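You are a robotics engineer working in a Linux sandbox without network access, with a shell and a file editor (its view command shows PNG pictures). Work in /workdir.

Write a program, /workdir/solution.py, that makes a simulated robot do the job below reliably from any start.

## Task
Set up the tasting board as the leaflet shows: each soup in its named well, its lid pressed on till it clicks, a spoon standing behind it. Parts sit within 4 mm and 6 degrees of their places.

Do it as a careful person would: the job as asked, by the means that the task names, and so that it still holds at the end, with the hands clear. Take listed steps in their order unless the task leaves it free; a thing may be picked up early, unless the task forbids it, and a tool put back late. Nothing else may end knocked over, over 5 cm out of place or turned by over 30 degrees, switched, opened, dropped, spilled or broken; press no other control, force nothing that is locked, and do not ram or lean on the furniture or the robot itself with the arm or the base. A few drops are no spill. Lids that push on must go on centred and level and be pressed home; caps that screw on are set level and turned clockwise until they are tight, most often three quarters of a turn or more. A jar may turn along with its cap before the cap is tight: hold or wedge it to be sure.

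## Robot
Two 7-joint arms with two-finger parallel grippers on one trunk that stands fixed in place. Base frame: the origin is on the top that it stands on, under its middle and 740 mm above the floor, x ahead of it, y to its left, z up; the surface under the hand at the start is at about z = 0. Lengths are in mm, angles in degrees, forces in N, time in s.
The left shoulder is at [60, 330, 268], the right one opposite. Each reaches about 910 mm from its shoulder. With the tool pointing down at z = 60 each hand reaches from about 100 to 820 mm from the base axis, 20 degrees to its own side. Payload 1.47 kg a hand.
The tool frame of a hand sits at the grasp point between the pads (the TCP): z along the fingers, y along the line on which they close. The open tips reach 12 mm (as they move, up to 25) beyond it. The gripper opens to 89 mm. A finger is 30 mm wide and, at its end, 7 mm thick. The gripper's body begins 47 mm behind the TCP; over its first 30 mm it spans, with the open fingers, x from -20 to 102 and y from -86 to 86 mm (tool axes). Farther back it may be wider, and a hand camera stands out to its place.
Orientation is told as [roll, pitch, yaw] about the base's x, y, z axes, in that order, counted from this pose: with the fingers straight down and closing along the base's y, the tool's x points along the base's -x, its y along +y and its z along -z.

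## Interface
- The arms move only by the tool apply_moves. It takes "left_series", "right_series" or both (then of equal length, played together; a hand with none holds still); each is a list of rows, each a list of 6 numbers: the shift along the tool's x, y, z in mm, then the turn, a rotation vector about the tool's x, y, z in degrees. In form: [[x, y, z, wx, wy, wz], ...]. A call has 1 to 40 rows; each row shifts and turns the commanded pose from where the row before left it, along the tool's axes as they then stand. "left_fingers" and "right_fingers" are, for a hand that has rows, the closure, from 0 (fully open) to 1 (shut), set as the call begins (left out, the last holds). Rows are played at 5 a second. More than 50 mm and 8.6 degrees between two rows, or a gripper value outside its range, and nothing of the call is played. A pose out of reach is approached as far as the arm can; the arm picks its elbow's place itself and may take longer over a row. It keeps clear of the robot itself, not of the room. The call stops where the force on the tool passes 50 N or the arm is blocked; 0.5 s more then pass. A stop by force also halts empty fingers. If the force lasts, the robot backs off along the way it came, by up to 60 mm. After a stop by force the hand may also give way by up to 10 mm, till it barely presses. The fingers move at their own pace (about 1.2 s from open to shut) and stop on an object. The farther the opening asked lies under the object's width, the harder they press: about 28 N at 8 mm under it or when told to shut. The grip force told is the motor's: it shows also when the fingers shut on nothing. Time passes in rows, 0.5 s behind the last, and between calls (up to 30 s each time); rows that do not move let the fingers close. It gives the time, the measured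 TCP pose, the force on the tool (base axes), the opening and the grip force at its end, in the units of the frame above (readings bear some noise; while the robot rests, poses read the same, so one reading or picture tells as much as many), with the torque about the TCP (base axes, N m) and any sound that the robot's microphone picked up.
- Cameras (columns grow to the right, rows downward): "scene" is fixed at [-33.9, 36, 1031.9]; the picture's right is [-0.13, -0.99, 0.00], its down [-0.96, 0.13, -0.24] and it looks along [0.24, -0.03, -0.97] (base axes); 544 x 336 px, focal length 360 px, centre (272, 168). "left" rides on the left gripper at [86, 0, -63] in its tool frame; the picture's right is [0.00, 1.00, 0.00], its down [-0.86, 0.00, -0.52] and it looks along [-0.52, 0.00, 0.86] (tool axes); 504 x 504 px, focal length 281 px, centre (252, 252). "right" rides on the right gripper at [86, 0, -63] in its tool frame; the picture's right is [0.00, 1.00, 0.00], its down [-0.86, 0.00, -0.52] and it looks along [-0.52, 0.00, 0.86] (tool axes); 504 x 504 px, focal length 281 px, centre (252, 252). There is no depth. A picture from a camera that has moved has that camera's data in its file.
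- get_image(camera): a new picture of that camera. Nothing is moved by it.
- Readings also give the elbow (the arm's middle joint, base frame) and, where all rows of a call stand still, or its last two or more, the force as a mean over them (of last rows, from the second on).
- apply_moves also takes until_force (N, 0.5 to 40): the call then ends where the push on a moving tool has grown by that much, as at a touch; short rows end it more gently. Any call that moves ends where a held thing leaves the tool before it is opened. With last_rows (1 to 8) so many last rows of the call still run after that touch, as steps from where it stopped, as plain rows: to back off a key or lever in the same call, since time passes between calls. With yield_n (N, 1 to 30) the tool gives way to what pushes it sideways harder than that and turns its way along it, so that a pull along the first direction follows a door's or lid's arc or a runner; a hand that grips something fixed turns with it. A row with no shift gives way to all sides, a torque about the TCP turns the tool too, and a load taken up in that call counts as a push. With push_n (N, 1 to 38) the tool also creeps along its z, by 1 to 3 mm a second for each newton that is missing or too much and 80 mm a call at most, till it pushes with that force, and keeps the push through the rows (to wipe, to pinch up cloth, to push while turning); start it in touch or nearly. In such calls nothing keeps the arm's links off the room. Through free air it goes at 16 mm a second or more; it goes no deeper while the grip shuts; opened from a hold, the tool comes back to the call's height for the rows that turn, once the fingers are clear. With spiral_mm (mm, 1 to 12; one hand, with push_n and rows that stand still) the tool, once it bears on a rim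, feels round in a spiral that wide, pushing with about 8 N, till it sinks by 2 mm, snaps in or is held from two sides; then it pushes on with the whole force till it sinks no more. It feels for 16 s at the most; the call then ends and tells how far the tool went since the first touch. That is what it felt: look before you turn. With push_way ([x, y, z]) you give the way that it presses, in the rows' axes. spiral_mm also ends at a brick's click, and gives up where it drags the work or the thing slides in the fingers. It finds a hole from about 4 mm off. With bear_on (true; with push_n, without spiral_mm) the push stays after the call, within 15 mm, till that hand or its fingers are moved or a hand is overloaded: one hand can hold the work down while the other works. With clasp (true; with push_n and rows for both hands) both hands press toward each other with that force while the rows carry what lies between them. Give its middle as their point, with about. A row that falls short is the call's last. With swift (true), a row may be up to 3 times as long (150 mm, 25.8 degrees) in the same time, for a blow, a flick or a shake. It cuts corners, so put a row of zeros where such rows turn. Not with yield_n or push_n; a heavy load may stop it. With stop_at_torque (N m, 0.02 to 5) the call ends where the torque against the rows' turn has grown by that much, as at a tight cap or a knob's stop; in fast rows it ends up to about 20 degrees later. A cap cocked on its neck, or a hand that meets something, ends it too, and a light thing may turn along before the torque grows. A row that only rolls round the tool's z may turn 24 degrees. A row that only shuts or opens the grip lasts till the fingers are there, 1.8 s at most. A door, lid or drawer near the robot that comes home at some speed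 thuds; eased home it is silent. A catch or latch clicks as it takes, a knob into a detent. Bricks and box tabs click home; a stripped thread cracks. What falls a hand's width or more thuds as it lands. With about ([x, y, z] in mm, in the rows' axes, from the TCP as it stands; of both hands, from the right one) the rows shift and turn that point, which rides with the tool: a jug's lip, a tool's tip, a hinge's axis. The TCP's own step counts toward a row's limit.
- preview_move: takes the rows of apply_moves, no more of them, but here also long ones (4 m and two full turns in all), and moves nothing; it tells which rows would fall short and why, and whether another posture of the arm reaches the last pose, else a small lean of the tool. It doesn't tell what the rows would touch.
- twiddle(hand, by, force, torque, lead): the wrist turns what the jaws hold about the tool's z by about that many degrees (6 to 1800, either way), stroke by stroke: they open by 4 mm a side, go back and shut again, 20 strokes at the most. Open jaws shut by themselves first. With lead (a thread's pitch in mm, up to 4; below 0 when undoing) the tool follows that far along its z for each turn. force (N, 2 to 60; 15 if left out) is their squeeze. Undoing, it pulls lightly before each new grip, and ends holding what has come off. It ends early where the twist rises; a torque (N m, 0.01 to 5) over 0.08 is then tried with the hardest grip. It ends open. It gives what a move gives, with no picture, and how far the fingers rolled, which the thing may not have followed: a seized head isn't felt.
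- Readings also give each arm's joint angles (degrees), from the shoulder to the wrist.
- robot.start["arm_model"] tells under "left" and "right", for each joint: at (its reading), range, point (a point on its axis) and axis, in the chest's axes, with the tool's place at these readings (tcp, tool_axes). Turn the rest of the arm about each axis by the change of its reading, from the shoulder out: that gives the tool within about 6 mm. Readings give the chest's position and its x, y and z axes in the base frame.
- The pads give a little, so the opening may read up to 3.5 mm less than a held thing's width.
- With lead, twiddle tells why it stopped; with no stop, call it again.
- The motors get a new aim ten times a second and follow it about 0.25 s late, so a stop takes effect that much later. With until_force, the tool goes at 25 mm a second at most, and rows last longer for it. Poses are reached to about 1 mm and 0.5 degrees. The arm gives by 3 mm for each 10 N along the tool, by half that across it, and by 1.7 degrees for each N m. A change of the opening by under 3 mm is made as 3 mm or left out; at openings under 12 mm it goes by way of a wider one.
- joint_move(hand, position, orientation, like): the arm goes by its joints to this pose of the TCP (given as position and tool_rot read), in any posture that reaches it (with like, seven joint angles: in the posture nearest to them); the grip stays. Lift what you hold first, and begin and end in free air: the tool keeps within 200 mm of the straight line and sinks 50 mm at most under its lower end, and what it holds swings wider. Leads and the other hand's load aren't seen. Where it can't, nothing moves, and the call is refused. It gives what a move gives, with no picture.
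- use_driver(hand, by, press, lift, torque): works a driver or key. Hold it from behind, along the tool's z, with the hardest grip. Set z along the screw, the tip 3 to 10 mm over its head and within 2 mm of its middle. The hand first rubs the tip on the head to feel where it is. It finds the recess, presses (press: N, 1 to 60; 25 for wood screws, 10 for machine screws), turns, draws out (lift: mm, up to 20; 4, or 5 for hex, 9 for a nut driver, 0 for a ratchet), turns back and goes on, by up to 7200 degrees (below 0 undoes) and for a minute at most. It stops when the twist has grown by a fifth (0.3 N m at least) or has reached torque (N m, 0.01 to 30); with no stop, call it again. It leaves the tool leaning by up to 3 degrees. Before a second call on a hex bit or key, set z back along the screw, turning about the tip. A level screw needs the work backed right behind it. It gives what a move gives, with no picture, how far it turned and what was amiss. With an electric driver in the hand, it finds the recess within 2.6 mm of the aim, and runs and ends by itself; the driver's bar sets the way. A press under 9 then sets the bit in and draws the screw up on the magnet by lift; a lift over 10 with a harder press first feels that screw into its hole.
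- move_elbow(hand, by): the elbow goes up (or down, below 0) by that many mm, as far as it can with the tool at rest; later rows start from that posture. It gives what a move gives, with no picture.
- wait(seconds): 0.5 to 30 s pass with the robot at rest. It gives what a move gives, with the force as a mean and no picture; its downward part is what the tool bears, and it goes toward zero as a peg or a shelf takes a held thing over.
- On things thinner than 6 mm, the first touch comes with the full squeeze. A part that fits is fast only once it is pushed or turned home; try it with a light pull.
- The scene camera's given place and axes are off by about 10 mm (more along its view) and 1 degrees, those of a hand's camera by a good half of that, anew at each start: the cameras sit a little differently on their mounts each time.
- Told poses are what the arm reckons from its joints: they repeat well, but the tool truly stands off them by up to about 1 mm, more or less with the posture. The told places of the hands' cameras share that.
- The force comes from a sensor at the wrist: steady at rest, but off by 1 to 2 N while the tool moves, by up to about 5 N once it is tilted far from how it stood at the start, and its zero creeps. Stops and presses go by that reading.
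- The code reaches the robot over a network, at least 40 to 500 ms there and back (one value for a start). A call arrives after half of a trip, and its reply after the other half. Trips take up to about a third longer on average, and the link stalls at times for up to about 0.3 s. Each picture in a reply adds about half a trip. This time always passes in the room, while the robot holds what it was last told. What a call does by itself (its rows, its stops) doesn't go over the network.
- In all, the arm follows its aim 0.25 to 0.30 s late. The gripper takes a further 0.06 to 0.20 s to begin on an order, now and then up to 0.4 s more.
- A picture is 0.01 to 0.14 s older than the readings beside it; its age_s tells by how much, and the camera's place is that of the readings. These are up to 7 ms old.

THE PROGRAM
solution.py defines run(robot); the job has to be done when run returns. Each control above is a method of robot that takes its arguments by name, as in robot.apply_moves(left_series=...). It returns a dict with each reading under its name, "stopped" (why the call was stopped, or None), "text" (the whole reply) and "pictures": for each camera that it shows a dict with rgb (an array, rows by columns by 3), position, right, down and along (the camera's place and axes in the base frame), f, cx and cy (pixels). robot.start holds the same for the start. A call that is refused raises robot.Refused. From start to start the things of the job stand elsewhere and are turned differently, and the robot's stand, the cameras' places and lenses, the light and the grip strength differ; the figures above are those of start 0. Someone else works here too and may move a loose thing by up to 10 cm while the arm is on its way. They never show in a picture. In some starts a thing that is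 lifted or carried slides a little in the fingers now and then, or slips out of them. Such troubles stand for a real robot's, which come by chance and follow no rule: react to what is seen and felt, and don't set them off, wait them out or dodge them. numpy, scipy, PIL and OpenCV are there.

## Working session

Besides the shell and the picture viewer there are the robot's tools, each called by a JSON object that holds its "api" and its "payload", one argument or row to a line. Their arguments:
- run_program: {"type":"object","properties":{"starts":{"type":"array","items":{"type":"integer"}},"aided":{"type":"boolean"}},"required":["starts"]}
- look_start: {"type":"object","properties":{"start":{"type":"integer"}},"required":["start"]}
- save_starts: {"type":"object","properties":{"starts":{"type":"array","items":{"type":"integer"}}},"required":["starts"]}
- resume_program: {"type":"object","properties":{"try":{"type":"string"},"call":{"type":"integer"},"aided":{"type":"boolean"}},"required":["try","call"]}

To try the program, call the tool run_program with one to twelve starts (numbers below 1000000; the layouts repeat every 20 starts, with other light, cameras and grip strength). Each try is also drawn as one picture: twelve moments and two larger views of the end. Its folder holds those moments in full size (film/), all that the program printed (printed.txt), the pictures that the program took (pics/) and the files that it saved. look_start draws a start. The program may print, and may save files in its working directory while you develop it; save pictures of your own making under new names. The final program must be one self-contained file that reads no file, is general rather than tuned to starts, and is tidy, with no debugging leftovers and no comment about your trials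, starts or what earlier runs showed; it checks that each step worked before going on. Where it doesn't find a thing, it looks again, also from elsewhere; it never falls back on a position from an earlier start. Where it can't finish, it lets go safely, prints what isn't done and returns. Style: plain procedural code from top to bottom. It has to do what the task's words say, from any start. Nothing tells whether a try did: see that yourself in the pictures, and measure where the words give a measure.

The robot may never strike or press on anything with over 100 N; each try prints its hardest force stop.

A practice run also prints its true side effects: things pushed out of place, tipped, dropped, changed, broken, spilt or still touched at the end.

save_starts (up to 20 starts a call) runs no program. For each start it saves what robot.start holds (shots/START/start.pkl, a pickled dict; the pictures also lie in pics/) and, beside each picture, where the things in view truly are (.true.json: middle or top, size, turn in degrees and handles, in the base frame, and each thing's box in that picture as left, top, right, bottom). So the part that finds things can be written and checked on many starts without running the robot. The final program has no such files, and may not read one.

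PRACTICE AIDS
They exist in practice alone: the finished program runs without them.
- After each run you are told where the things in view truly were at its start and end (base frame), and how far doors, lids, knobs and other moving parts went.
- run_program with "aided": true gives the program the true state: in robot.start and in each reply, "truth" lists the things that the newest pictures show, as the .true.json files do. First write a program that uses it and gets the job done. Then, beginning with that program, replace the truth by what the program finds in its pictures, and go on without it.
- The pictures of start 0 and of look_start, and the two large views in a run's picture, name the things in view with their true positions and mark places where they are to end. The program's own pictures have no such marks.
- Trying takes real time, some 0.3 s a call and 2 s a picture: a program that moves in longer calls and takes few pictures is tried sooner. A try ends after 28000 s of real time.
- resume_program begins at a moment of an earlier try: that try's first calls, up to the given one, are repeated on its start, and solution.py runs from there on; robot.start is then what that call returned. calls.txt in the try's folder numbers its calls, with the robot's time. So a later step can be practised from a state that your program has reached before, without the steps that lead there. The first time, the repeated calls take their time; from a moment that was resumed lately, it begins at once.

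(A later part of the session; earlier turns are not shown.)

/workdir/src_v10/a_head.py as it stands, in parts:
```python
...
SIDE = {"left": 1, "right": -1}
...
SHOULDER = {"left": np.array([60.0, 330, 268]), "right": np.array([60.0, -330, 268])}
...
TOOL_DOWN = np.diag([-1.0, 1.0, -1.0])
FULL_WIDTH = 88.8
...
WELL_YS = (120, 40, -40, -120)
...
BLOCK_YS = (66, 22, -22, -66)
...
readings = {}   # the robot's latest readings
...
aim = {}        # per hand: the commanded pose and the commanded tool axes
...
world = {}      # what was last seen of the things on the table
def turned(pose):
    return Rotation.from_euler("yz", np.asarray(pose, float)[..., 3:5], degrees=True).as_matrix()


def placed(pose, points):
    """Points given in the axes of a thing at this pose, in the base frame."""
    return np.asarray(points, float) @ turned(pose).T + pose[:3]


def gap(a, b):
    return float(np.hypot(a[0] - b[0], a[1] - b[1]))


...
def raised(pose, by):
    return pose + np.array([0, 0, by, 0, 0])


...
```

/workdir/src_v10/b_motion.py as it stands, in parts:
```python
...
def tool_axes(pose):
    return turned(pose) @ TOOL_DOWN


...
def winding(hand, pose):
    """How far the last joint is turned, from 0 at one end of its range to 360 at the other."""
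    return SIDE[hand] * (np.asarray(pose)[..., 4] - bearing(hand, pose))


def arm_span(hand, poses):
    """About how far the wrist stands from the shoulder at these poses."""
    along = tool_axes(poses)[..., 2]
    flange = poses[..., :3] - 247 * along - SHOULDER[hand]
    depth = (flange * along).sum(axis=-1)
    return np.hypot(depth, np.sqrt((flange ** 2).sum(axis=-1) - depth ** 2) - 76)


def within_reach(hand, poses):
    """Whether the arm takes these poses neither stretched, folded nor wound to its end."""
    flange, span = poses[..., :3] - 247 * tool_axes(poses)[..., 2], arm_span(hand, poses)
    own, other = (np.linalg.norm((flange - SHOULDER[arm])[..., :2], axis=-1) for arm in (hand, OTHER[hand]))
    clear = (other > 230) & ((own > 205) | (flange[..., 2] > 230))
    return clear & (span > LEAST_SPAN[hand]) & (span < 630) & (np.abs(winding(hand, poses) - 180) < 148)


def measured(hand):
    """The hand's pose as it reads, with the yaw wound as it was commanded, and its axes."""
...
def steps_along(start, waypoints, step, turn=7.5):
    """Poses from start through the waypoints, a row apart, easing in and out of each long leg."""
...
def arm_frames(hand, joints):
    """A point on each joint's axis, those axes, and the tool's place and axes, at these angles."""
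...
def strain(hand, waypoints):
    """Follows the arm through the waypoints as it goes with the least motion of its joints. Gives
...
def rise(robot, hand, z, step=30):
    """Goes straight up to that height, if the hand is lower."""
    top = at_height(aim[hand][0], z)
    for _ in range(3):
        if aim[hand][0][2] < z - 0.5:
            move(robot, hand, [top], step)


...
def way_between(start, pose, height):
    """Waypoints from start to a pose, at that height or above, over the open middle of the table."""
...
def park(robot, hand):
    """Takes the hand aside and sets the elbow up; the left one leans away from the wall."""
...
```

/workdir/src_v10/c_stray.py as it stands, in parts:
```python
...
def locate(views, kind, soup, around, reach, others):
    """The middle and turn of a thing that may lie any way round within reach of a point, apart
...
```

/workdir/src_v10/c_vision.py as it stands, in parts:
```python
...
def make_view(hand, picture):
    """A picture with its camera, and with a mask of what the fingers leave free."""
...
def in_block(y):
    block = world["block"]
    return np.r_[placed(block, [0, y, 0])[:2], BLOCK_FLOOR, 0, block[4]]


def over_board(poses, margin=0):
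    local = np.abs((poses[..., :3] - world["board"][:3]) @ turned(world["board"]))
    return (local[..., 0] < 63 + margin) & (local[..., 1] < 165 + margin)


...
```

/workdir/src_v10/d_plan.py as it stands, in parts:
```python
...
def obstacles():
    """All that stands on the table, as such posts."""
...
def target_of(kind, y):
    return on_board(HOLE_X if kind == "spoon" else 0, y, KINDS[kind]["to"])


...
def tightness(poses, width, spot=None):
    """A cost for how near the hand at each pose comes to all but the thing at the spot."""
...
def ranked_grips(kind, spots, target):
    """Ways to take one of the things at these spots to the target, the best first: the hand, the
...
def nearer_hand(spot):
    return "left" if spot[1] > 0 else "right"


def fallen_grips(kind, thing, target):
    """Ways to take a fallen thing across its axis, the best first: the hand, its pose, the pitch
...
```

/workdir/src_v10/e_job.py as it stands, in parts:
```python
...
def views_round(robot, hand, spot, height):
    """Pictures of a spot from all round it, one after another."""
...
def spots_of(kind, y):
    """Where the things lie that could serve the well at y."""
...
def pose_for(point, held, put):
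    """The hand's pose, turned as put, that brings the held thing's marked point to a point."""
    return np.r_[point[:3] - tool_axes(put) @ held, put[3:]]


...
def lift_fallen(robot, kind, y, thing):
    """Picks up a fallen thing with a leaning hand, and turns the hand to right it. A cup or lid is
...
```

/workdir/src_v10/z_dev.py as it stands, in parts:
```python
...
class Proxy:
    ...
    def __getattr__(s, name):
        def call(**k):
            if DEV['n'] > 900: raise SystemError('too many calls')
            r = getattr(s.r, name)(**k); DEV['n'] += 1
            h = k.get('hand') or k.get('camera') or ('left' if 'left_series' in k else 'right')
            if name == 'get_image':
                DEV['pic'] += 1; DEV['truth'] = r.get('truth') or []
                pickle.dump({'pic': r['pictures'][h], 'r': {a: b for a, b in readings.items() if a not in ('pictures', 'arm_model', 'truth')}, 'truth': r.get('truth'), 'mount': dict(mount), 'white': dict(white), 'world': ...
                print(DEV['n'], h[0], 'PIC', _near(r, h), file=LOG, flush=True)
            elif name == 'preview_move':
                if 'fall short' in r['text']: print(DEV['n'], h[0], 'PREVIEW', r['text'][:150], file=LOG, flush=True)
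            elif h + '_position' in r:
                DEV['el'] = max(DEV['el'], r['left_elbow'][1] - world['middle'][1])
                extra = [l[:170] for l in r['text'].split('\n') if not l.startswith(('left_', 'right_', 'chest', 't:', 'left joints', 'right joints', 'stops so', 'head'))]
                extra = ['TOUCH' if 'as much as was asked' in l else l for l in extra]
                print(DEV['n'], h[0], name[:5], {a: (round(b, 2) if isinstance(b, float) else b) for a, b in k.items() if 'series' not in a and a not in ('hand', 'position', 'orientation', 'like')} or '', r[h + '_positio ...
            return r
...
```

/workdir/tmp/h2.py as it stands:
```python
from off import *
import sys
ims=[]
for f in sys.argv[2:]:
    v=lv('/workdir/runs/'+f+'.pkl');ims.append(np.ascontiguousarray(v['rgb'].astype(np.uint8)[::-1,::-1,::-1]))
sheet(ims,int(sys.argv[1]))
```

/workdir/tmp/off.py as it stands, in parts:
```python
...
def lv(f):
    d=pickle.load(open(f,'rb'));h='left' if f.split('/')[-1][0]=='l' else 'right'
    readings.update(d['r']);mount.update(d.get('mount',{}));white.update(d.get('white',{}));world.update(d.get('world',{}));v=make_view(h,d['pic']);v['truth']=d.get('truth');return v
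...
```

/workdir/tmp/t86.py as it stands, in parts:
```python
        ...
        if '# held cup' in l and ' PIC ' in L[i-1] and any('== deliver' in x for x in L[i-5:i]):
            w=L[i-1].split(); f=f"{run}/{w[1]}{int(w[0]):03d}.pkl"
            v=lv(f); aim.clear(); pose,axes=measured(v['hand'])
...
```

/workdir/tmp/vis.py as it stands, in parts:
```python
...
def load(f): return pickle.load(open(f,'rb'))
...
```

```bash
cd /workdir && awk '$1>=250 && $1<=290 || /^==/ && NR>360 && NR<440' runs/059_start108/log.txt | cut -c1-200 | tail -60; cd tmp; python3 h2.py 2 059_start108/r28{0,2} 2>&1 | tail -1; ls ../runs/059_start108/r28*
```

```text
250 r apply {'right_fingers': 0.9} [467.6, 132.7, 82.8] [-0.1, 20.0, -90.3] F [-0.4, -0.4, -0.2] w 8.1 q [22, 33, 26, 107, 1, 29, -48] t 392.8 
251 r apply {'right_fingers': 0.71} [467.6, 132.7, 82.7] [-0.1, 20.0, -90.3] F [-0.7, -0.4, -0.1] w 26.0 q [22, 33, 26, 107, 1, 29, -48] t 394.1 
252 r apply  [467.9, 132.9, 139.9] [0.0, 20.1, -90.3] F [-0.2, -0.5, -0.2] w 26.0 q [20, 27, 28, 105, 3, 36, -48] t 395.6 
253 r PIC spoon d[-0.9, 3.1, -84.9] z[8.0, 101.0] yaw-90.0 tilt4
255 r apply {'right_fingers': 0.66} [619.5, -180.5, 134.6] [-0.2, 9.8, -114.7] F [-0.3, -0.4, -0.1] w 30.0 q [-1, 23, 15, 105, 3, 47, -54] t 400.3 
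256 r PIC spoon d[-1.5, 0.5, -82.6] z[6.0, 97.0] yaw-115.0 tilt0
257 r apply  [618.0, -179.6, 113.9] [-0.2, 9.8, -114.7] F [-0.3, -0.4, 0.0] w 30.0 q [0, 25, 15, 107, 3, 44, -54] t 402.2 
258 r PIC spoon d[0.0, -0.4, -61.9] z[6.0, 97.0] yaw-115.0 tilt0
259 r apply {'until_force': 4} [617.9, -181.3, 89.2] [-0.2, 9.8, -114.7] F [-0.3, -0.2, -0.2] w 30.0 q [0, 27, 14, 108, 2, 40, -55] t 404.2 
260 r apply {'until_force': 4} [618.6, -180.2, 79.5] [-0.1, 9.8, -114.7] F [-0.4, -0.4, 0.1] w 30.0 q [0, 28, 14, 108, 2, 39, -55] t 405.5 
261 r apply {'right_fingers': 1.0} [618.4, -180.2, 79.0] [-0.1, 9.8, -114.9] F [-0.2, -0.5, 0.0] w 5.9 q [0, 28, 14, 108, 2, 39, -54] t 407.0 
== deliver right spoon -40
263 r apply  [618.2, -180.7, 120.6] [-0.1, 9.8, -114.9] F [0.1, -0.3, -0.1] w 5.9 q [-1, 24, 15, 106, 3, 44, -54] t 409.5 
264 r apply  [467.6, 53.8, 120.9] [0.0, 9.8, -90.0] F [-0.5, -0.5, -0.4] w 5.9 q [17, 22, 26, 112, -3, 42, -47] t 414.6 
265 r PIC spoon d[-0.6, 0.2, -26.9] z[48.0, 139.0] yaw-90.0 tilt0
== set_spoon right
266 r apply  [459.1, 53.1, 118.4] [0.1, 9.9, -90.0] F [-0.2, -0.4, 0.0] w 5.9 q [17, 21, 27, 114, -3, 41, -47] t 415.8 
267 r apply {'until_force': 2.5} [459.2, 52.2, 98.8] [0.0, 9.8, -90.0] F [-0.5, -0.5, 0.1] w 5.9 q [17, 23, 26, 114, -4, 38, -46] t 417.4 
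268 r apply {'until_force': 2.5} [459.5, 52.2, 95.9] [0.0, 9.8, -90.0] F [-0.4, -0.5, 0.5] w 5.9 q [17, 23, 26, 115, -4, 38, -46] t 419.0 ['TOUCH']
269 r PIC spoon d[-0.5, -0.2, -26.9] z[23.0, 114.0] yaw-90.0 tilt0
270 r apply  [468.5, 54.1, 100.1] [0.0, 9.9, -90.0] F [-0.6, -0.1, -0.4] w 5.9 q [17, 24, 26, 112, -4, 39, -46] t 420.8 
271 r apply {'until_force': 2.5} [468.1, 51.8, 97.3] [0.0, 9.8, -90.0] F [-0.6, -0.6, 0.0] w 5.9 q [17, 24, 26, 113, -4, 39, -47] t 421.6 
272 r apply {'until_force': 2.5} [468.7, 53.3, 88.1] [0.0, 9.8, -90.0] F [-0.3, -0.3, -0.1] w 5.9 q [18, 25, 25, 113, -5, 38, -46] t 422.7 
273 r apply {'until_force': 2.5} [467.8, 52.4, 82.1] [0.0, 9.8, -90.0] F [-0.3, -0.2, 0.4] w 5.9 q [18, 26, 25, 113, -5, 37, -46] t 424.5 ['TOUCH']
274 r apply {'right_fingers': 0.9} [467.8, 52.5, 82.1] [0.0, 9.8, -90.0] F [-0.3, -0.5, -0.2] w 8.1 q [18, 26, 25, 113, -5, 37, -46] t 426.4 
275 r apply {'right_fingers': 0.71} [467.8, 52.5, 82.1] [0.0, 9.8, -90.0] F [-0.5, -0.6, 0.1] w 26.0 q [18, 26, 25, 113, -5, 37, -46] t 428.1 
276 r apply  [467.8, 52.8, 138.1] [0.0, 9.8, -90.0] F [-0.3, -0.3, 0.0] w 26.0 q [16, 20, 27, 111, -2, 44, -47] t 429.6 
277 r PIC spoon d[0.2, -0.8, -83.1] z[9.0, 100.0] yaw-90.0 tilt0
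== serve spoon -120
== fetch spoon -120
279 r apply {'right_fingers': 0.66} [637.5, -140.4, 134.2] [-0.1, 20.0, -114.9] F [-0.5, -1.3, 0.3] w 30.0 q [0, 25, 16, 106, 15, 38, -62] t 433.9 
280 r PIC spoon d[-1.5, 0.4, -82.2] z[6.0, 97.0] yaw-115.0 tilt0
281 r apply  [635.9, -140.0, 112.7] [-0.1, 20.1, -114.9] F [-0.6, -1.2, -0.2] w 30.0 q [0, 27, 16, 107, 15, 36, -63] t 435.8 
282 r PIC spoon d[0.1, 0.0, -60.7] z[6.0, 97.0] yaw-115.0 tilt0
283 r apply {'until_force': 4} [636.3, -141.4, 88.9] [0.0, 19.9, -114.8] F [-0.4, -0.8, -0.2] w 30.0 q [0, 29, 16, 108, 15, 33, -63] t 437.7 
284 r apply {'until_force': 4} [636.4, -141.0, 79.3] [0.0, 19.9, -114.8] F [-0.2, -0.6, -0.1] w 30.0 q [0, 30, 16, 108, 15, 31, -64] t 439.0 
285 r apply {'right_fingers': 1.0} [636.5, -141.1, 79.5] [0.0, 19.9, -114.8] F [-0.3, -0.7, -0.4] w 5.9 q [0, 30, 16, 108, 15, 31, -64] t 440.4 
== deliver right spoon -120
287 r apply  [636.9, -140.6, 125.5] [0.0, 19.9, -114.8] F [-0.1, -0.7, -0.1] w 5.9 q [0, 26, 16, 106, 14, 37, -62] t 442.8 
288 r apply  [467.8, -27.9, 120.6] [0.0, 19.7, -90.4] F [-0.5, -0.6, -0.3] w 5.9 q [3, 11, 30, 128, 21, 33, -74] t 446.6 
289 r PIC spoon d[0.2, 0.9, -27.6] z[47.0, 139.0] yaw-90.0 tilt1
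== set_spoon right
290 r apply  [459.9, -28.2, 118.2] [0.0, 19.7, -90.4] F [-0.2, -0.7, -0.4] w 5.9 q [3, 10, 30, 130, 22, 32, -75] t 447.8 
== straighten spoon 120
== straighten spoon 40
== straighten spoon -40
== straighten spoon -120
../runs/059_start108/r280.pkl
../runs/059_start108/r282.pkl
../runs/059_start108/r289.pkl
```

```bash
cd /workdir/tmp && cat off.py | head -30; cat > t90.py <<'E'
from off import *
v=lv('/workdir/runs/059_start108/r277.pkl')
readings['arm_model']=pickle.load(open('/workdir/shots/8/start.pkl','rb'))['arm_model']
aim.clear()
for h in SIDE: aim[h]=measured(h)
world['done'].append(('spoon',-40))
print(aim['right'][0],world['spoons'],world['leaflet'])
G=ranked_grips('spoon',spots_of('spoon',-120),target_of('spoon',-120))
for hand,spot,pick,put in G[:14]:
    way = way_between(aim[hand][0], raised(pick, 55), 150) + [pick] + way_between(pick, put, 120)
    print(hand,pick,put,tightness(pick[None],30,spot),tightness(put[None],30,target_of('spoon',-120)),strain(hand,way))
E
python3 t90.py; grep -n "PREVIEW\|choose_grip" ../runs/059_start108/log.txt | tail -8 | cut -c1-260
```

```text
import pickle,glob,time,numpy as np,cv2
np.set_printoptions(precision=2,suppress=True,linewidth=170)
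for f in ('a_head','b_motion','c_vision','d_plan'): exec(compile(open(f'/workdir/src/{f}.py').read(),f,'exec'))
for _h in SIDE: mount[_h]=np.zeros(6);white[_h]=np.ones(3)*220
def lv(f):
    d=pickle.load(open(f,'rb'));h='left' if f.split('/')[-1][0]=='l' else 'right'
    readings.update(d['r']);mount.update(d.get('mount',{}));white.update(d.get('white',{}));world.update(d.get('world',{}));v=make_view(h,d['pic']);v['truth']=d.get('truth');return v
def truth(run):
    T={}
    for f in glob.glob(run+'/*.pkl'):
        for t in pickle.load(open(f,'rb'))['truth'] or []: T[(t['name'],tuple(t['centre']))]=t
    return list(T.values())
RUNS=[r for r in sorted(glob.glob('/workdir/runs/009_*')) if not r.endswith('25')]+['/workdir/runs/008_start15']
def draw(v,items,f=None):
    im=v['rgb'].copy();im[v['free']==0]=im[v['free']==0]*.6+[60,0,60];im=np.ascontiguousarray(im.astype(np.uint8)[...,::-1])
    for name,pose in items:
        for p in project(v,placed(pose,OUTLINES[name][1][:,:3])): cv2.circle(im,(int(round(p[0])),int(round(p[1]))),1,(0,255,255),-1)
    return im[::-1,::-1]
def sheet(ims,cols,f='/workdir/tmp/a.png',sc=1):
    ims=[cv2.resize(i,None,fx=sc,fy=sc,interpolation=cv2.INTER_AREA) for i in ims]
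    while len(ims)%cols: ims.append(ims[0]*0)
    cv2.imwrite(f,np.vstack([np.hstack(ims[r:r+cols]) for r in range(0,len(ims),cols)]))
def bake(v):
    v['told place'],v['told axes']=camera(v);v['white']=white[v['hand']].copy()
    for h in SIDE: mount[h]=np.zeros(6)
    return v
[467.8  52.8 138.1   9.8 -90. ] [66] [520.18 129.7    0.     0.     2.  ]
144:   # choose_grip lid -> ('right', array([193.8, -88.9,   7.4,   0. ,   0. ]), array([193.8, -88.9,  32.4,   0. , -75. ]), array([418.1, 212.4,  81.6,   0. , -75. ])) cpu 0.65
179:   # choose_grip lid -> ('right', array([ 322.3, -257.9,    7.4,    0. ,    0. ]), array([ 322.3, -257.9,   32.4,    0. , -105. ]), array([ 417.8,  132.4,   81.6,    0. , -105. ])) cpu 0.61
214:   # choose_grip lid -> ('right', array([ 431.4, -132. ,    7.4,    0. ,    0. ]), array([ 431.4, -132. ,   32.4,    0. ,  -90. ]), array([417.5,  52.4,  81.6,   0. , -90. ])) cpu 0.39
251:   # choose_grip lid -> ('right', array([ 195.3, -174.9,    7.4,    0. ,    0. ]), array([ 196.3, -173.9,   33.7,   -6. , -135. ]), array([ 417.6,  -26.1,   82.9,   -6. , -105. ])) cpu 0.29
288:   # choose_grip spoon -> ('right', array([ 579.1, -262.1,    6. ,    0. ,  -25. ]), array([ 579.1, -262.1,   79. ,    0. , -295. ]), array([ 468.1,  212.3,   82. ,    0. , -270.2])) cpu 0.2
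320:   # choose_grip spoon -> ('right', array([ 600.4, -221.5,    6. ,    0. ,  -24.9]), array([ 600.4, -221.5,   79. ,   20. , -114.9]), array([467.8, 132.3,  82. ,  20. , -90.2])) cpu 0.15
352:   # choose_grip spoon -> ('right', array([ 618.2, -180.9,    6. ,    0. ,  -24.9]), array([ 618.2, -180.9,   79. ,   10. , -114.9]), array([467.5,  52.3,  82. ,  10. , -90.2])) cpu 0.1
384:   # choose_grip spoon -> ('right', array([ 636.7, -140.8,    6. ,    0. ,  -24.9]), array([ 636.7, -140.8,   79. ,   20. , -114.9]), array([467.2, -27.7,  82. ,  20. , -90.2])) cpu 0.05Traceback (most recent call last):
  File "/workdir/tmp/t90.py", line 8, in <module>
    G=ranked_grips('spoon',spots_of('spoon',-120),target_of('spoon',-120))
                           ^^^^^^^^
NameError: name 'spots_of' is not defined. Did you mean: 'soup_of'?
```

```bash
cd /workdir/tmp && sed -i "s/for f in ('a_head','b_motion','c_vision','d_plan')/note=lambda *a:None\nfor f in ('a_head','b_motion','c_vision','c_stray','d_plan','e_job')/" off.py && python3 t90.py
```

```text
[467.8  52.8 138.1   9.8 -90. ] [66] [520.18 129.7    0.     0.     2.  ]
right [ 636.67 -140.8    79.     20.   -114.94] [467.23 -27.73  82.    20.   -90.2 ] [221.5] [117.65] 0
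right [ 636.67 -140.8    79.     10.   -114.94] [467.23 -27.73  82.    10.   -90.2 ] [233.69] [119.78] 0
right [ 636.67 -140.8    79.      0.   -114.94] [467.23 -27.73  82.     0.   -90.2 ] [242.58] [122.5] 0
right [ 636.67 -140.8    79.    -10.   -294.94] [ 467.23  -27.73   82.    -10.   -270.2 ] [233.69] [119.78] 0
right [ 636.67 -140.8    79.      0.   -294.94] [ 467.23  -27.73   82.      0.   -270.2 ] [242.58] [122.5] 0
right [ 636.67 -140.8    79.    -10.   -114.94] [467.23 -27.73  82.   -10.   -90.2 ] [248.48] [119.78] 0
right [ 636.67 -140.8    79.     10.   -294.94] [ 467.23  -27.73   82.     10.   -270.2 ] [248.48] [119.78] 0
right [ 636.67 -140.8    79.     20.   -294.94] [ 467.23  -27.73   82.     20.   -270.2 ] [251.89] [117.65] 0
```

```bash
cd /workdir/tmp && cat > t91.py <<'E'
from off import *
import json
run='/workdir/runs/058_start104'
fs=sorted(glob.glob('/workdir/runs/059_start104/r*.pkl'))
f=[f for f in fs if pickle.load(open(f,'rb'))['tag'][:3]==('fetch','spoon',40)][0]
v=lv(f); W=dict(world); print(f,world['done'],world['spoons'],world['block'],world['middle'])
def pv(n):
    g=glob.glob(f'{run}/pics/{n:03d}_*.json')[0]; h='left' if 'left' in g else 'right'
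    j=json.load(open(g)); j['rgb']=cv2.imread(g[:-4]+'png')[...,::-1]
    r,dn,al=(np.array(j[k]) for k in('right','down','along'))
    X=-0.857*dn-0.515*al; Z=-0.515*dn+0.857*al
    readings[h+'_position']=np.array(j['position'])-86*X+63*Z
    readings[h+'_tool_rot']=Rotation.from_matrix(np.c_[X,r,Z]@TOOL_DOWN).as_euler('xyz',degrees=True); readings[h+'_gripper_width']=88
    return make_view(h,j)
out=[]
for ns,c in (((363,365,367,369),(491,-56)),((399,401,403,405),(374,-247)),((437,439,441,443),(344,-336)),((475,477,479,481),(378,-360)),((556,558,560,562),(491,-109)),((591,593,595,598),(345,-359)),((629,631,633,635),(379,-335)),((666,668,670,672),(387,-345)),((702,704,706,708),(345,-360)),((739,741,743,745),(379,-336)),((776,778,780,782),(378,-360))):
    V=[pv(n) for n in ns]
    m,s=locate(V,'spoon','corn',np.array(c,float),40,[])
    thing=np.r_[placed(m,[0,0,-45]),m[3:]]; out.append(thing)
    print(ns[0],m,round(s,2),thing)
pickle.dump((f,out),open('t91.pkl','wb'))
E
python3 t91.py
```

```text
/workdir/runs/059_start104/r241.pkl [('cup', 120), ('cup', 40), ('cup', -40), ('cup', -120), ('lid', 120), ('lid', 40), ('lid', -40), ('lid', -120), ('spoon', 120)] [22, -22, -66] [ 490.56 -285.15   22.      0.      4.57] [420.4   39.88]
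363 [520.14 -57.14   1.72  93.08  63.18] 1.01 [499.86 -97.24   4.14  93.08  63.18]
399 [ 373.77 -247.07    2.29   91.74  120.15] 0.99 [ 396.35 -285.96    3.66   91.74  120.15]
437 [ 344.08 -336.9     2.51   91.53  118.37] 0.98 [ 365.46 -376.48    3.71   91.53  118.37]
475 [ 378.49 -376.4     2.82   92.54  110.88] 1.0 [ 394.51 -418.4     4.82   92.54  110.88]
556 [ 514.9  -110.24    2.59   91.73   80.87] 0.99 [ 507.77 -154.65    3.95   91.73   80.87]
591 [ 344.44 -376.32    2.04   90.64  110.65] 0.99 [ 360.31 -418.43    2.55   90.64  110.65]
629 [ 378.68 -336.4     2.56   91.62  118.01] 0.99 [ 399.8  -376.11    3.83   91.62  118.01]
666 [ 387.89 -345.54    2.56   91.02  138.27] 0.99 [ 421.47 -375.49    3.36   91.02  138.27]
702 [ 344.14 -376.12    2.54   92.15  108.94] 0.99 [ 358.73 -418.65    4.23   92.15  108.94]
739 [ 378.77 -336.88    2.38   91.75  118.11] 0.99 [ 399.96 -376.56    3.75   91.75  118.11]
776 [ 379.02 -375.39    2.4    91.19  111.08] 0.99 [ 395.2  -417.37    3.33   91.19  111.08]
```

```bash
cd /workdir/tmp && cat > t92.py <<'E'
from off import *
f,things=pickle.load(open('t91.pkl','rb'))
v=lv(f)
readings['arm_model']=pickle.load(open('/workdir/shots/4/start.pkl','rb'))['arm_model']
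aim.clear()
for h in SIDE: aim[h]=measured(h)
world['spoons']=[-22,-66]; world['missed']=[]
print(aim['left'][0],readings['left_joint angles'])
for thing in things[2:]:
    G=fallen_grips('spoon',thing,target_of('spoon',40))
    print('thing',thing,len(G),'direct at',[i for i,g in enumerate(G) if g[3]][:12])
    for i,(hand,pick,up,direct) in enumerate(G):
        if i<2 or (direct and sum(g[3] for g in G[:i])<5):
            way=way_between(aim[hand][0], raised(pick, 70), 150) + [pick]
            print('   ',i,hand,pick,round(up),direct,'strain',strain(hand,way),'tight',tightness(pick[None],22,thing),'span',arm_span(hand,pick).round(),'wind',winding(hand,pick).round())
E
python3 t92.py 2>&1 | head -70
```

```text
[349.9 440.  329.7  -0.   90.1] [-38.9, -34.0, 13.2, 129.9, 7.4, 83.5, -118.6]
thing [ 365.46 -376.48    3.71   91.53  118.37] 113 direct at [0, 1]
    0 left [ 339.17 -327.81   25.     60.    118.37] -32 True strain 3 tight [0.] span 498.0 wind 185.0
    1 left [ 337.42 -324.57   22.35   70.    118.37] -22 True strain 3 tight [0.] span 502.0 wind 185.0
thing [ 394.51 -418.4     4.82   92.54  110.88] 109 direct at [0, 1]
    0 left [ 374.81 -366.75   25.37   60.    110.88] -33 True strain 3 tight [0.] span 545.0 wind 177.0
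    1 left [ 373.5  -363.33   22.64   70.    110.88] -23 True strain 3 tight [0.] span 551.0 wind 177.0
thing [ 507.77 -154.65    3.95   91.73   80.87] 148 direct at [134, 142]
    0 right [ 514.43 -113.2    25.      0.    -99.13] 92 False strain 0 tight [66.57] span 428.0 wind 125.0
    1 right [ 514.43 -113.2    25.      0.   -279.13] -92 False strain 0 tight [66.57] span 428.0 wind 305.0
    134 left [ 516.54 -100.04   25.09   60.     80.87] -32 True strain 0 tight [144.57] span 479.0 wind 124.0
    142 left [517.13 -96.4   22.44  70.    80.87] -22 True strain 0 tight [167.13] span 484.0 wind 124.0
thing [ 360.31 -418.43    2.55   90.64  110.65] 110 direct at [0, 1]
    0 left [ 340.8  -366.66   24.49   60.    110.65] -31 True strain 3 tight [0.] span 533.0 wind 179.0
    1 left [ 339.5  -363.21   21.84   70.    110.65] -21 True strain 3 tight [0.] span 541.0 wind 179.0
thing [ 399.8  -376.11    3.83   91.62  118.01] 112 direct at [0, 1]
    0 left [ 373.83 -327.28   25.06   60.    118.01] -32 True strain 3 tight [0.] span 511.0 wind 182.0
    1 left [ 372.09 -324.02   22.4    70.    118.01] -22 True strain 3 tight [0.05] span 519.0 wind 183.0
thing [ 421.47 -375.49    3.36   91.02  138.27] 98 direct at []
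    0 right [ 390.13 -347.54   25.      0.    -41.73] 91 False strain 0 tight [0.] span 255.0 wind 39.0
    1 right [ 396.55 -353.27   27.22  -10.    -41.73] 81 False strain 0 tight [0.] span 229.0 wind 38.0
thing [ 358.73 -418.65    4.23   92.15  108.94] 110 direct at [0, 1]
    0 left [ 340.78 -366.35   25.07   60.    108.94] -32 True strain 3 tight [0.] span 532.0 wind 177.0
    1 left [ 339.59 -362.86   22.42   70.    108.94] -22 True strain 3 tight [0.] span 539.0 wind 177.0
thing [ 399.96 -376.56    3.75   91.75  118.11] 112 direct at [0, 1]
    0 left [ 373.9  -327.78   24.89   60.    118.11] -32 True strain 3 tight [0.] span 512.0 wind 183.0
    1 left [ 372.16 -324.52   22.23   70.    118.11] -22 True strain 3 tight [0.] span 519.0 wind 183.0
thing [ 395.2  -417.37    3.33   91.19  111.08] 109 direct at [0, 1]
    0 left [ 375.3  -365.76   24.88   60.    111.08] -31 True strain 3 tight [0.] span 544.0 wind 177.0
    1 left [ 373.98 -362.32   22.22   70.    111.08] -21 True strain 3 tight [0.] span 551.0 wind 177.0
```

```bash
cd /workdir/tmp && cat > t93.py <<'E'
from off import *
f,things=pickle.load(open('t91.pkl','rb'))
v=lv(f)
readings['arm_model']=pickle.load(open('/workdir/shots/4/start.pkl','rb'))['arm_model']
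aim.clear()
for h in SIDE: aim[h]=measured(h)
def trace(hand,waypoints):
    joints=np.array(readings[hand + "_joint angles"], float)
    for k,pose in enumerate(steps_along(aim[hand][0], waypoints, 25)):
        points, axes, place, tool = arm_frames(hand, joints)
        if k%3==0: print(pose.round(),joints.round(),'elbow',points[3].round(),'wrist',points[4].round(),round(axes[3,2],2))
        error = np.r_[pose[:3] - place, 300 * Rotation.from_matrix(tool_axes(pose) @ tool.T).as_rotvec()]
        joints += np.degrees(np.linalg.lstsq(np.vstack([np.cross(axes, place - points).T, 300 * axes.T]), error, rcond=1e-3)[0])
pick=np.array([339.17,-327.81,25.,60.,118.37])
trace('left',way_between(aim['left'][0], raised(pick, 70), 150) + [pick])
E
python3 t93.py
```

```text
[350. 431. 328.   1.  90.] [ -39.  -34.   13.  130.    7.   84. -119.] elbow [-27. 244. 540.] wrist [284. 404. 577.] 0.13
[349. 360. 311.   6.  93.] [ -36.  -38.   16.  134.   14.   85. -113.] elbow [-43. 236. 531.] wrist [279. 371. 565.] 0.17
[348. 290. 295.  12.  96.] [ -33.  -41.   20.  138.   23.   85. -106.] elbow [-63. 230. 520.] wrist [273. 330. 547.] 0.23
[347. 220. 278.  17.  98.] [-29. -45.  25. 142.  33.  82. -99.] elbow [-80. 228. 510.] wrist [265. 288. 525.] 0.29
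[346. 150. 262.  23. 101.] [-24. -47.  31. 146.  44.  78. -92.] elbow [-95. 230. 502.] wrist [256. 245. 499.] 0.37
[345.  80. 245.  28. 103.] [-20. -47.  39. 148.  56.  70. -86.] elbow [-102.  234.  499.] wrist [246. 198. 470.] 0.46
[344.   9. 229.  34. 106.] [-18. -44.  49. 148.  68.  60. -82.] elbow [-99. 237. 502.] wrist [235. 148. 438.] 0.53
[343. -61. 212.  39. 109.] [-19. -39.  62. 144.  81.  48. -81.] elbow [-82. 233. 511.] wrist [222.  92. 407.] 0.56
[ 342. -131.  196.   45.  111.] [-27. -33.  80. 138.  95.  35. -83.] elbow [-53. 215. 518.] wrist [210.  30. 377.] 0.54
[ 341. -201.  180.   50.  114.] [-42. -37. 100. 128. 111.  30. -88.] elbow [-44. 168. 495.] wrist [199. -36. 345.] 0.6
[ 340. -272.  163.   56.  116.] [-50. -49. 109. 116. 125.  28. -88.] elbow [-52. 121. 448.] wrist [186. -99. 310.] 0.71
[ 339. -328.  150.   60.  118.] [-56. -61. 114. 101. 135.  23. -85.] elbow [-50.  82. 391.] wrist [ 171. -163.  271.] 0.8
[ 339. -328.  115.   60.  118.] [-57. -65. 115.  98. 140.  23. -86.] elbow [-50.  73. 370.] wrist [ 170. -173.  249.] 0.82
[ 339. -328.   88.   60.  118.] [-58. -70. 116.  97. 146.  24. -88.] elbow [-51.  65. 346.] wrist [ 170. -175.  216.] 0.85
[ 339. -328.   32.   60.  118.] [-59. -76. 117.  95. 153.  25. -90.] elbow [-51.  58. 314.] wrist [ 171. -176.  174.] 0.87
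```

```bash
cd /workdir/tmp && cat > relay.py <<'E'
from off import *
import sys,copy
class Fake:
    class Refused(Exception): pass
    def ik(s,hand,joints,place,tool,n=2):
        for _ in range(n):
            points, axes, p, t = arm_frames(hand, joints)
            error = np.r_[place - p, 300 * Rotation.from_matrix(tool @ t.T).as_rotvec()]
            joints = joints+np.clip(np.degrees(np.linalg.lstsq(np.vstack([np.cross(axes, p - points).T, 300 * axes.T]), error, rcond=1e-3)[0]),-15,15)
        return joints,np.linalg.norm(error)
    def tell(s,hand,joints,place,tool):
        return {hand+'_joint angles':joints,hand+'_position':place,hand+'_tool_rot':Rotation.from_matrix(tool@TOOL_DOWN).as_euler('xyz',degrees=True),'text':'','stopped':None}
    def apply_moves(s,**k):
        hand='left' if 'left_series' in k else 'right'
        joints=np.array(readings[hand+'_joint angles'],float); place,tool=aim[hand][0][:3],aim[hand][1]
        for row in k[hand+'_series']:
            place=place+tool@row[:3]; tool=tool@Rotation.from_rotvec(row[3:],degrees=True).as_matrix()
            joints,_=s.ik(hand,joints,place,tool)
        r=s.tell(hand,joints,place,tool)
        if hand+'_fingers' in k:
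            w=(1-k[hand+'_fingers'])*FULL_WIDTH; r[hand+'_gripper_width']=max(w,5.9)
            if w<5: s.held=(tool.T@(s.thing[:3]-place),tool.T@turned(s.thing)[:,2])
            elif s.held is not None:
                p,u=place+tool@s.held[0],tool@s.held[1]; s.held=None
                s.thing=np.r_[p[:2]+s.rng.normal(size=2)*3,3.7,91.6,np.degrees(np.arctan2(u[1],u[0]))+s.rng.normal()*4]
        return r
    def preview_move(s,**k): return {'text':''}
    def get_image(s,**k): return {'pictures':{'left':None,'right':None}}
    def joint_move(s,hand,position,orientation,like):
        tool=Rotation.from_euler('xyz',orientation,degrees=True).as_matrix()@TOOL_DOWN
        joints,_=s.ik(hand,np.array(like,float),np.array(position),tool,8)
        return s.tell(hand,joints,np.array(position),tool)
_mv=make_view
files={}
for run in sorted(glob.glob('/workdir/runs/05[01345]_*')):
    n=int(run.split('start')[1])
    L=open(run+'/log.txt').read().split('\n'); i=L.index('== fetch spoon 120') if '== fetch spoon 120' in L else None
    if i:
        w=[l for l in L[i:] if ' PIC' in l][0].split(); files[n%20]=f"{run}/{w[1]}{int(w[0]):03d}.pkl"
model=pickle.load(open('/workdir/shots/4/start.pkl','rb'))['arm_model']
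part=int(sys.argv[1]); res=[]
for lay in range(part,20,2):
  for rep in range(int(sys.argv[2])):
    make_view=_mv; lv(files[lay]); make_view=lambda h,p:None
    readings['arm_model']=model; aim.clear()
    for h in SIDE: aim[h]=measured(h)
    R=Fake(); R.rng=rng=np.random.default_rng(lay*100+rep); R.held=None
    k=rep%4; y=WELL_YS[k]; world['done']+=[('spoon',w) for w in WELL_YS[:k]]; world['spoons']=list(BLOCK_YS[k+1:]); world['missed']=[]
    while True:
        a,b=in_block(BLOCK_YS[k]),target_of('spoon',y)
        mid=np.r_[(a+(b-a)*rng.uniform())[:2]+rng.normal(size=2)*45,2.5,91.6,rng.uniform(-180,180)]
        pts=placed(mid,[[0,0,z] for z in range(-48,49,8)]); P=obstacles()
        if not over_board(pts,3).any() and (np.linalg.norm(pts[:,None,:2]-P[:,:2],axis=2)-P[:,2]).min()>0: break
    R.thing=np.r_[placed(mid,[0,0,-45]),mid[3:]]; trail=[]; t0=time.process_time()
    try:
        for n in range(8):
            place=placed(R.thing,[0,0,45]); trail.append(np.r_[place[:2],R.thing[4]].round().astype(int).tolist())
            hands = [hand for hand in SIDE if 200 < gap(place, SHOULDER[hand]) < 620] or [nearer_hand(place)]
            hand = min(hands, key=lambda hand: gap(place, aim[hand][0]))
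            list(views_round(R,hand,place,180)); list(views_round(R,hand,place,135))
            hand,put,held=lift_fallen(R,'spoon',y,R.thing)
            if put is not None: break
            rise(R,hand,180)
        else: n=9
    except Stuck as e: n=-1
    res.append(n)
    if n>1 or n<0: print(lay,rep,'target',b[:2].round(),'relays',n,trail[:5],round(time.process_time()-t0),flush=True)
print('part',part,np.unique(res,return_counts=True))
E
(timeout 560 python3 relay.py 0 4 > r0.txt 2>&1 &); timeout 560 python3 relay.py 1 4 > r1.txt 2>&1; sleep 5; cat r0.txt r1.txt | cut -c1-200
```

```text
Traceback (most recent call last):
  File "/workdir/tmp/relay.py", line 60, in <module>
    list(views_round(R,hand,place,180)); list(views_round(R,hand,place,135))
    ~~~~^^^^^^^^^^^^^^^^^^^^^^^^^^^^^^^
  File "e_job", line 64, in views_round
  File "c_vision", line 103, in look
  File "c_vision", line 78, in make_view
TypeError: 'NoneType' object is not subscriptable
Traceback (most recent call last):
  File "/workdir/tmp/relay.py", line 60, in <module>
    list(views_round(R,hand,place,180)); list(views_round(R,hand,place,135))
    ~~~~^^^^^^^^^^^^^^^^^^^^^^^^^^^^^^^
  File "e_job", line 64, in views_round
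  File "c_vision", line 103, in look
  File "c_vision", line 78, in make_view
TypeError: 'NoneType' object is not subscriptable
```

```bash
cd /workdir/tmp && sed -i 's/^_mv=make_view/import off\noff.look=lambda r,h:None/; s/make_view=_mv; lv(files\[lay\]); make_view=lambda h,p:None/lv(files[lay])/' relay.py; (timeout 560 python3 relay.py 0 4 > r0.txt 2>&1 &); timeout 560 python3 relay.py 1 4 > r1.txt 2>&1; sleep 8; cat r0.txt r1.txt | cut -c1-200
```

```text
2 0 target [417. 162.] relays 3 [[427, -169, -139], [433, -177, -139], [365, 342, 117], [444, 388, 155]] 4
2 2 target [418.   2.] relays 5 [[444, -286, 100], [378, -374, 114], [347, -333, 120], [377, -370, 116], [347, -325, 116]] 6
2 3 target [418. -78.] relays 2 [[577, -208, -22], [200, 103, -111], [342, 416, -98]] 3
4 0 target [468. 163.] relays 3 [[468, -171, 156], [245, -99, 110], [241, -48, 85], [252, -83, 100]] 4
4 2 target [468.   3.] relays 9 [[435, -321, -67], [332, -352, 109], [348, -293, 124], [340, -371, 113], [343, -333, 121]] 10
6 0 target [467. 212.] relays 9 [[529, -80, 124], [377, -201, 142], [380, -250, 133], [369, -333, 126], [372, -288, 134]] 11
6 1 target [468. 132.] relays 2 [[533, -83, 134], [246, -83, 112], [276, -126, 102]] 3
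8 1 target [468. 133.] relays 6 [[623, -112, 12], [423, -253, 130], [443, -325, 126], [447, -279, 130], [447, -324, 123]] 8
8 2 target [468.  53.] relays 9 [[536, -200, 75], [443, -284, 130], [445, -325, 124], [444, -284, 127], [452, -323, 116]] 11
10 0 target [418. 112.] relays 2 [[478, -184, 144], [208, -71, 93], [165, -20, 73]] 3
10 1 target [418.  32.] relays 9 [[458, -136, -108], [371, -367, 112], [383, -422, 103], [378, -385, 115], [339, -422, 102]] 10
12 1 target [418. 132.] relays 9 [[409, -122, -120], [349, -236, 131], [347, -280, 131], [346, -312, 118], [347, -233, 129]] 9
12 2 target [417.  52.] relays 9 [[417, -143, 39], [315, -218, 137], [339, -280, 131], [339, -322, 118], [339, -278, 130]] 9
14 0 target [469. 213.] relays 3 [[530, -71, -100], [303, -164, 123], [237, -77, 111], [276, -118, 99]] 4
14 1 target [469. 133.] relays 3 [[515, 10, 116], [302, -160, 119], [239, -86, 109], [282, -118, 100]] 4
14 2 target [469.  53.] relays 5 [[423, -139, -91], [313, -168, 126], [339, -201, 144], [300, -164, 122], [241, -87, 115]] 7
16 0 target [467. 211.] relays 2 [[512, -60, 111], [235, -85, 113], [275, -128, 101]] 3
16 2 target [468.  51.] relays 7 [[480, -143, 83], [413, -290, 129], [380, -323, 116], [409, -289, 132], [377, -329, 118]] 10
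16 3 target [468. -29.] relays 2 [[465, -267, 79], [413, -296, -113], [376, -330, 127]] 3
18 0 target [464. 114.] relays 5 [[505, -102, -87], [455, -390, 106], [412, -384, 111], [418, -423, 100], [453, -384, 115]] 7
18 1 target [466.  34.] relays 4 [[502, -286, -81], [450, -389, 113], [416, -424, 105], [444, -380, 114], [448, -424, 132]] 7
part 0 (array([0, 1, 2, 3, 4, 5, 6, 7, 9]), array([ 9, 10,  5,  4,  1,  3,  1,  1,  6]))
1 0 target [468. 113.] relays 2 [[522, 102, -77], [442, 325, 109], [448, 370, 156]] 3
1 1 target [468.  33.] relays 9 [[513, -118, -90], [338, -306, 126], [346, -343, 119], [342, -390, 104], [341, -351, 121]] 10
1 3 target [ 469. -127.] relays 2 [[421, -271, 130], [243, 91, -116], [241, 41, -84]] 3
3 0 target [367. 112.] relays 9 [[430, -92, 141], [379, 252, 128], [436, 296, -158], [445, 334, 158], [441, 366, -144]] 8
3 1 target [367.  32.] relays 7 [[313, -226, 154], [308, -429, 102], [310, -379, 105], [319, -419, 86], [313, -378, 106]] 7
5 0 target [418. 163.] relays 3 [[416, -134, -10], [194, 174, -134], [386, 309, 110], [416, 347, 125]] 4
5 1 target [418.  83.] relays 9 [[473, -142, 126], [306, -373, 110], [305, -330, 119], [310, -373, 112], [305, -338, 120]] 9
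5 2 target [418.   3.] relays 9 [[332, -161, 161], [305, -245, 134], [304, -296, 132], [304, -366, 112], [305, -287, 127]] 9
5 3 target [418. -77.] relays 2 [[349, -278, 5], [306, -255, 140], [208, 104, -100]] 3
7 0 target [467. 112.] relays 2 [[506, 79, -114], [425, 273, 143], [445, 339, 149]] 3
7 1 target [468.  32.] relays 9 [[585, -296, -161], [380, -422, 101], [338, -384, 113], [375, -416, 109], [345, -383, 108]] 11
7 3 target [ 468. -128.] relays 2 [[445, -235, -71], [377, -300, -119], [380, -344, -115]] 3
9 0 target [468. 212.] relays 3 [[516, 121, -109], [458, 387, 129], [446, 436, 140], [445, 477, 171]] 4
9 1 target [468. 132.] relays 4 [[458, -124, 71], [308, -157, 126], [272, -130, 132], [244, -82, 106], [277, -122, 103]] 6
9 2 target [468.  52.] relays 9 [[421, -121, -158], [336, -198, 142], [301, -160, 126], [272, -124, 136], [306, -166, 126]] 12
9 3 target [468. -28.] relays 2 [[385, -177, -133], [237, 65, -114], [237, 111, -114]] 3
11 0 target [468. 112.] relays 9 [[493, -206, -84], [373, -384, 112], [382, -428, 103], [346, -388, 103], [341, -431, 105]] 11
11 1 target [468.  32.] relays 2 [[444, -207, -24], [237, -76, 114], [243, -29, 84]] 3
13 0 target [468. 313.] relays 9 [[526, 234, -89], [446, 565, -149], [452, 607, -151], [441, 564, -147], [447, 608, -148]] 11
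13 1 target [468. 233.] relays 9 [[510, -12, -95], [317, -73, -180], [306, -105, 133], [343, -143, 118], [345, -187, 115]] 11
13 2 target [468. 153.] relays 4 [[531, 87, -123], [342, -73, -180], [343, -148, 124], [340, -189, 113], [346, -226, 100]] 6
13 3 target [468.  73.] relays 9 [[399, -105, -143], [343, -152, 119], [343, -117, 127], [304, -152, 127], [344, -190, 114]] 11
15 0 target [417.  62.] relays 9 [[430, -263, -95], [309, -478, 89], [308, -431, 96], [308, -479, 91], [310, -435, 96]] 9
17 0 target [418. 113.] relays 2 [[365, -248, -79], [196, -66, 99], [170, -21, 73]] 3
17 1 target [418.  33.] relays 9 [[379, -274, -112], [319, -428, 95], [271, -420, 97], [349, -418, 101], [303, -389, 117]] 10
19 1 target [419.  83.] relays 5 [[453, -30, 100], [200, -27, 96], [205, -95, 88], [205, -57, 92], [194, -54, 90]] 7
19 3 target [419. -77.] relays 2 [[446, -177, 122], [407, -209, -142], [376, -263, -107]] 3
part 1 (array([0, 1, 2, 3, 4, 5, 7, 9]), array([ 5,  8,  9,  2,  2,  1,  1, 12]))
```

```bash
cd /workdir/tmp && python3 - <<'E'
src=open('relay.py').read()
exec(src[:src.index('part=int')])
for lay in (0,2,4,6,13,15,19,12):
    lv(files[lay]); readings['arm_model']=model; aim.clear()
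    for h in SIDE: aim[h]=measured(h)
    R=Fake(); R.held=None
    for h in SIDE: park(R,h)
    for k,y in enumerate(WELL_YS):
        target=target_of('spoon',y); line=f"{lay} {target[:2].round()}"
        for hand in SIDE:
            for up in (-22,):
                held=np.array([0,0,15.])+[0,0,-42]@tool_axes([0,0,0,up,0])
                turns=np.arange(-360,361,10); turns=turns[np.cos(np.radians(turns))<=0.4]
                puts=np.array([pose_for(target,held,[0,0,0,up,t]) for t in turns])
                ok=within_reach(hand,puts)&within_reach(hand,raised(puts,60))
                T=tightness(puts,26,target)
                S=[f"{t}:{strain(hand,way_between(aim[hand][0],p,170))}/{c:.0f}" for t,p,c in zip(turns[ok],puts[ok],T[ok]) if t%30==0]
                line+=f" | {hand[0]} "+' '.join(S)
        print(line)
        world['done'].append(('spoon',y))
E
```

```text
0 [368. 113.] | l 90:0/107 120:0/146 150:0/105 180:0/53 210:0/103 240:0/146 270:1/107 | r -270:0/107 -240:0/146 -210:0/105 -180:0/53 -150:0/103 -120:0/146 -90:0/107
0 [368.  33.] | l 90:0/107 120:0/146 150:0/105 180:0/75 210:0/103 240:0/146 270:1/107 | r -270:0/107 -240:0/146 -210:0/105 -180:0/75 -150:0/103 -120:0/146 -90:0/107
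0 [369. -47.] | l 90:0/107 120:0/146 150:0/105 180:0/129 210:0/103 240:1/146 270:1/107 | r -270:0/107 -240:0/146 -210:0/105 -180:0/129 -150:0/103 -120:0/146 -90:0/107
0 [ 369. -127.] | l 90:0/107 120:0/146 150:0/126 180:0/143 210:1/123 240:1/146 270:1/107 | r -270:0/107 -240:0/146 -210:0/126 -180:0/143 -150:0/123 -120:0/146 -90:0/107
2 [417. 162.] | l 90:0/107 120:0/146 150:0/105 180:0/54 210:0/103 240:0/146 270:0/107 | r -270:0/107 -240:0/146 -210:0/105 -180:0/54 -90:0/107
2 [417.  82.] | l 90:0/107 120:0/146 150:0/105 180:0/54 210:0/103 240:0/146 270:1/107 | r -270:0/107 -240:0/146 -210:0/105 -180:0/54 -150:0/103 -120:0/146 -90:0/107
2 [418.   2.] | l 90:0/107 120:0/146 150:0/105 180:0/54 210:0/103 240:1/146 270:1/107 | r -270:0/107 -240:0/146 -210:0/105 -180:0/54 -150:0/103 -120:0/146 -90:0/107
2 [418. -78.] | l 90:0/107 120:0/146 150:0/105 180:1/54 210:1/103 240:1/146 270:1/107 | r -270:0/107 -240:0/146 -210:0/105 -180:0/54 -150:0/103 -120:0/146 -90:0/107
4 [468. 163.] | l 90:0/107 120:1/146 150:0/104 180:0/53 210:0/104 240:0/146 270:0/107 | r -270:0/107 -240:0/146 -210:0/104
4 [468.  83.] | l 90:0/107 120:0/146 150:0/104 180:0/53 210:0/104 240:0/146 270:0/107 | r -270:0/107 -240:0/146 -210:0/104 -180:0/53 -150:0/104 -120:0/146 -90:0/107
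4 [468.   3.] | l 90:0/107 120:0/146 150:0/104 180:0/87 210:0/104 240:0/146 270:1/107 | r -270:0/107 -240:0/146 -210:0/104 -180:0/87 -150:0/104 -120:0/146 -90:0/107
4 [468. -77.] | l 90:0/107 120:0/146 150:0/129 180:0/137 210:0/126 240:1/146 270:1/107 | r -270:0/107 -240:0/146 -210:0/129 -180:0/137 -150:0/126 -120:0/146 -90:0/107
6 [467. 212.] | l 90:0/107 120:3/146 150:1/104 180:0/53 210:0/103 240:0/146 270:0/107 | r -270:0/107 -240:0/146 -210:0/104
6 [468. 132.] | l 90:0/107 120:0/146 150:0/104 180:0/53 210:0/103 240:0/146 270:0/107 | r -270:0/107 -240:0/146 -210:0/104 -180:0/53 -90:0/107
6 [468.  52.] | l 90:0/107 120:0/146 150:0/104 180:0/53 210:0/103 240:0/146 270:1/107 | r -270:0/107 -240:0/146 -210:0/104 -180:0/53 -150:0/103 -120:0/146 -90:0/107
6 [468. -28.] | l 90:0/107 120:0/146 150:0/104 180:0/53 210:0/103 240:1/146 270:1/107 | r -270:0/107 -240:0/146 -210:0/104 -180:0/53 -150:0/103 -120:0/146 -90:0/107
13 [468. 313.] | l 90:0/107 120:0/146 150:0/143 180:0/143 210:0/119 240:0/146 270:0/107 | r -270:0/107
13 [468. 233.] | l 90:0/107 120:0/146 150:0/104 180:0/108 210:0/113 240:0/146 270:0/107 | r -270:0/107 -240:0/146
13 [468. 153.] | l 90:0/107 120:0/146 150:0/104 180:0/64 210:0/104 240:0/146 270:1/107 | r -270:0/107 -240:0/146 -210:0/104
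13 [468.  73.] | l 90:0/107 120:1/146 150:1/104 180:1/53 210:1/104 240:1/146 270:1/107 | r -270:0/107 -240:0/146 -210:0/104 -180:0/53 -150:0/104 -120:0/146 -90:0/107
15 [417.  62.] | l 90:0/107 120:0/146 150:0/104 180:0/53 210:0/104 240:0/146 270:0/107 | r -270:0/107 -240:0/146 -210:0/104 -180:0/53 -150:0/104 -120:0/146 -90:0/107
15 [417. -18.] | l 90:0/107 120:0/146 150:0/104 180:0/53 210:0/104 240:0/146 270:0/107 | r -270:0/107 -240:0/146 -210:0/104 -180:0/53 -150:0/104 -120:0/146 -90:0/107
15 [417. -98.] | l 90:0/107 120:0/146 150:0/104 180:0/53 210:0/104 240:3/146 270:0/107 | r -270:0/107 -240:0/146 -210:0/104 -180:0/53 -150:0/104 -120:0/146 -90:0/107
15 [ 418. -178.] | l 180:0/53 210:0/104 240:1/146 270:0/107 | r -270:0/107 -240:0/146 -210:0/104 -180:0/53 -150:0/104 -120:0/146 -90:0/107
19 [419. 163.] | l 90:0/107 120:0/146 150:0/111 180:0/137 210:0/140 240:0/146 270:0/107 | r -270:0/107 -240:0/146 -210:0/111 -180:0/137 -90:0/107
19 [419.  83.] | l 90:0/107 120:0/146 150:0/104 180:0/121 210:0/131 240:0/146 270:1/107 | r -270:0/107 -240:0/146 -210:0/104 -180:0/121 -150:0/131 -120:0/146 -90:0/107
19 [419.   3.] | l 90:0/107 120:0/146 150:0/104 180:0/104 210:0/117 240:1/146 270:1/107 | r -270:0/107 -240:0/146 -210:0/104 -180:0/104 -150:0/117 -120:0/146 -90:0/107
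19 [419. -77.] | l 90:0/107 120:0/146 150:1/104 180:1/88 210:1/104 240:1/146 270:1/107 | r -270:0/107 -240:0/146 -210:0/104 -180:0/88 -150:0/104 -120:0/146 -90:0/107
12 [419. 212.] | l 90:0/107 120:0/147 150:0/145 180:0/161 210:0/149 240:0/146 270:0/107 | r -270:0/107 -240:0/147 -210:0/145
12 [418. 132.] | l 90:0/107 120:0/147 150:0/160 180:0/168 210:0/152 240:0/146 270:1/107 | r -270:0/107 -240:0/147 -210:0/160 -180:0/168 -150:0/152 -120:0/146 -90:0/107
12 [417.  52.] | l 90:0/107 120:0/147 150:0/168 180:0/158 210:0/175 240:1/146 270:1/107 | r -270:0/107 -240:0/147 -210:0/168 -180:0/158 -150:0/175 -120:0/146 -90:0/107
12 [417. -28.] | l 90:0/107 120:1/147 150:1/137 180:1/145 210:1/143 240:1/146 270:1/107 | r -270:0/107 -240:0/147 -210:0/137 -180:0/145 -150:0/143 -120:0/146 -90:0/107
```

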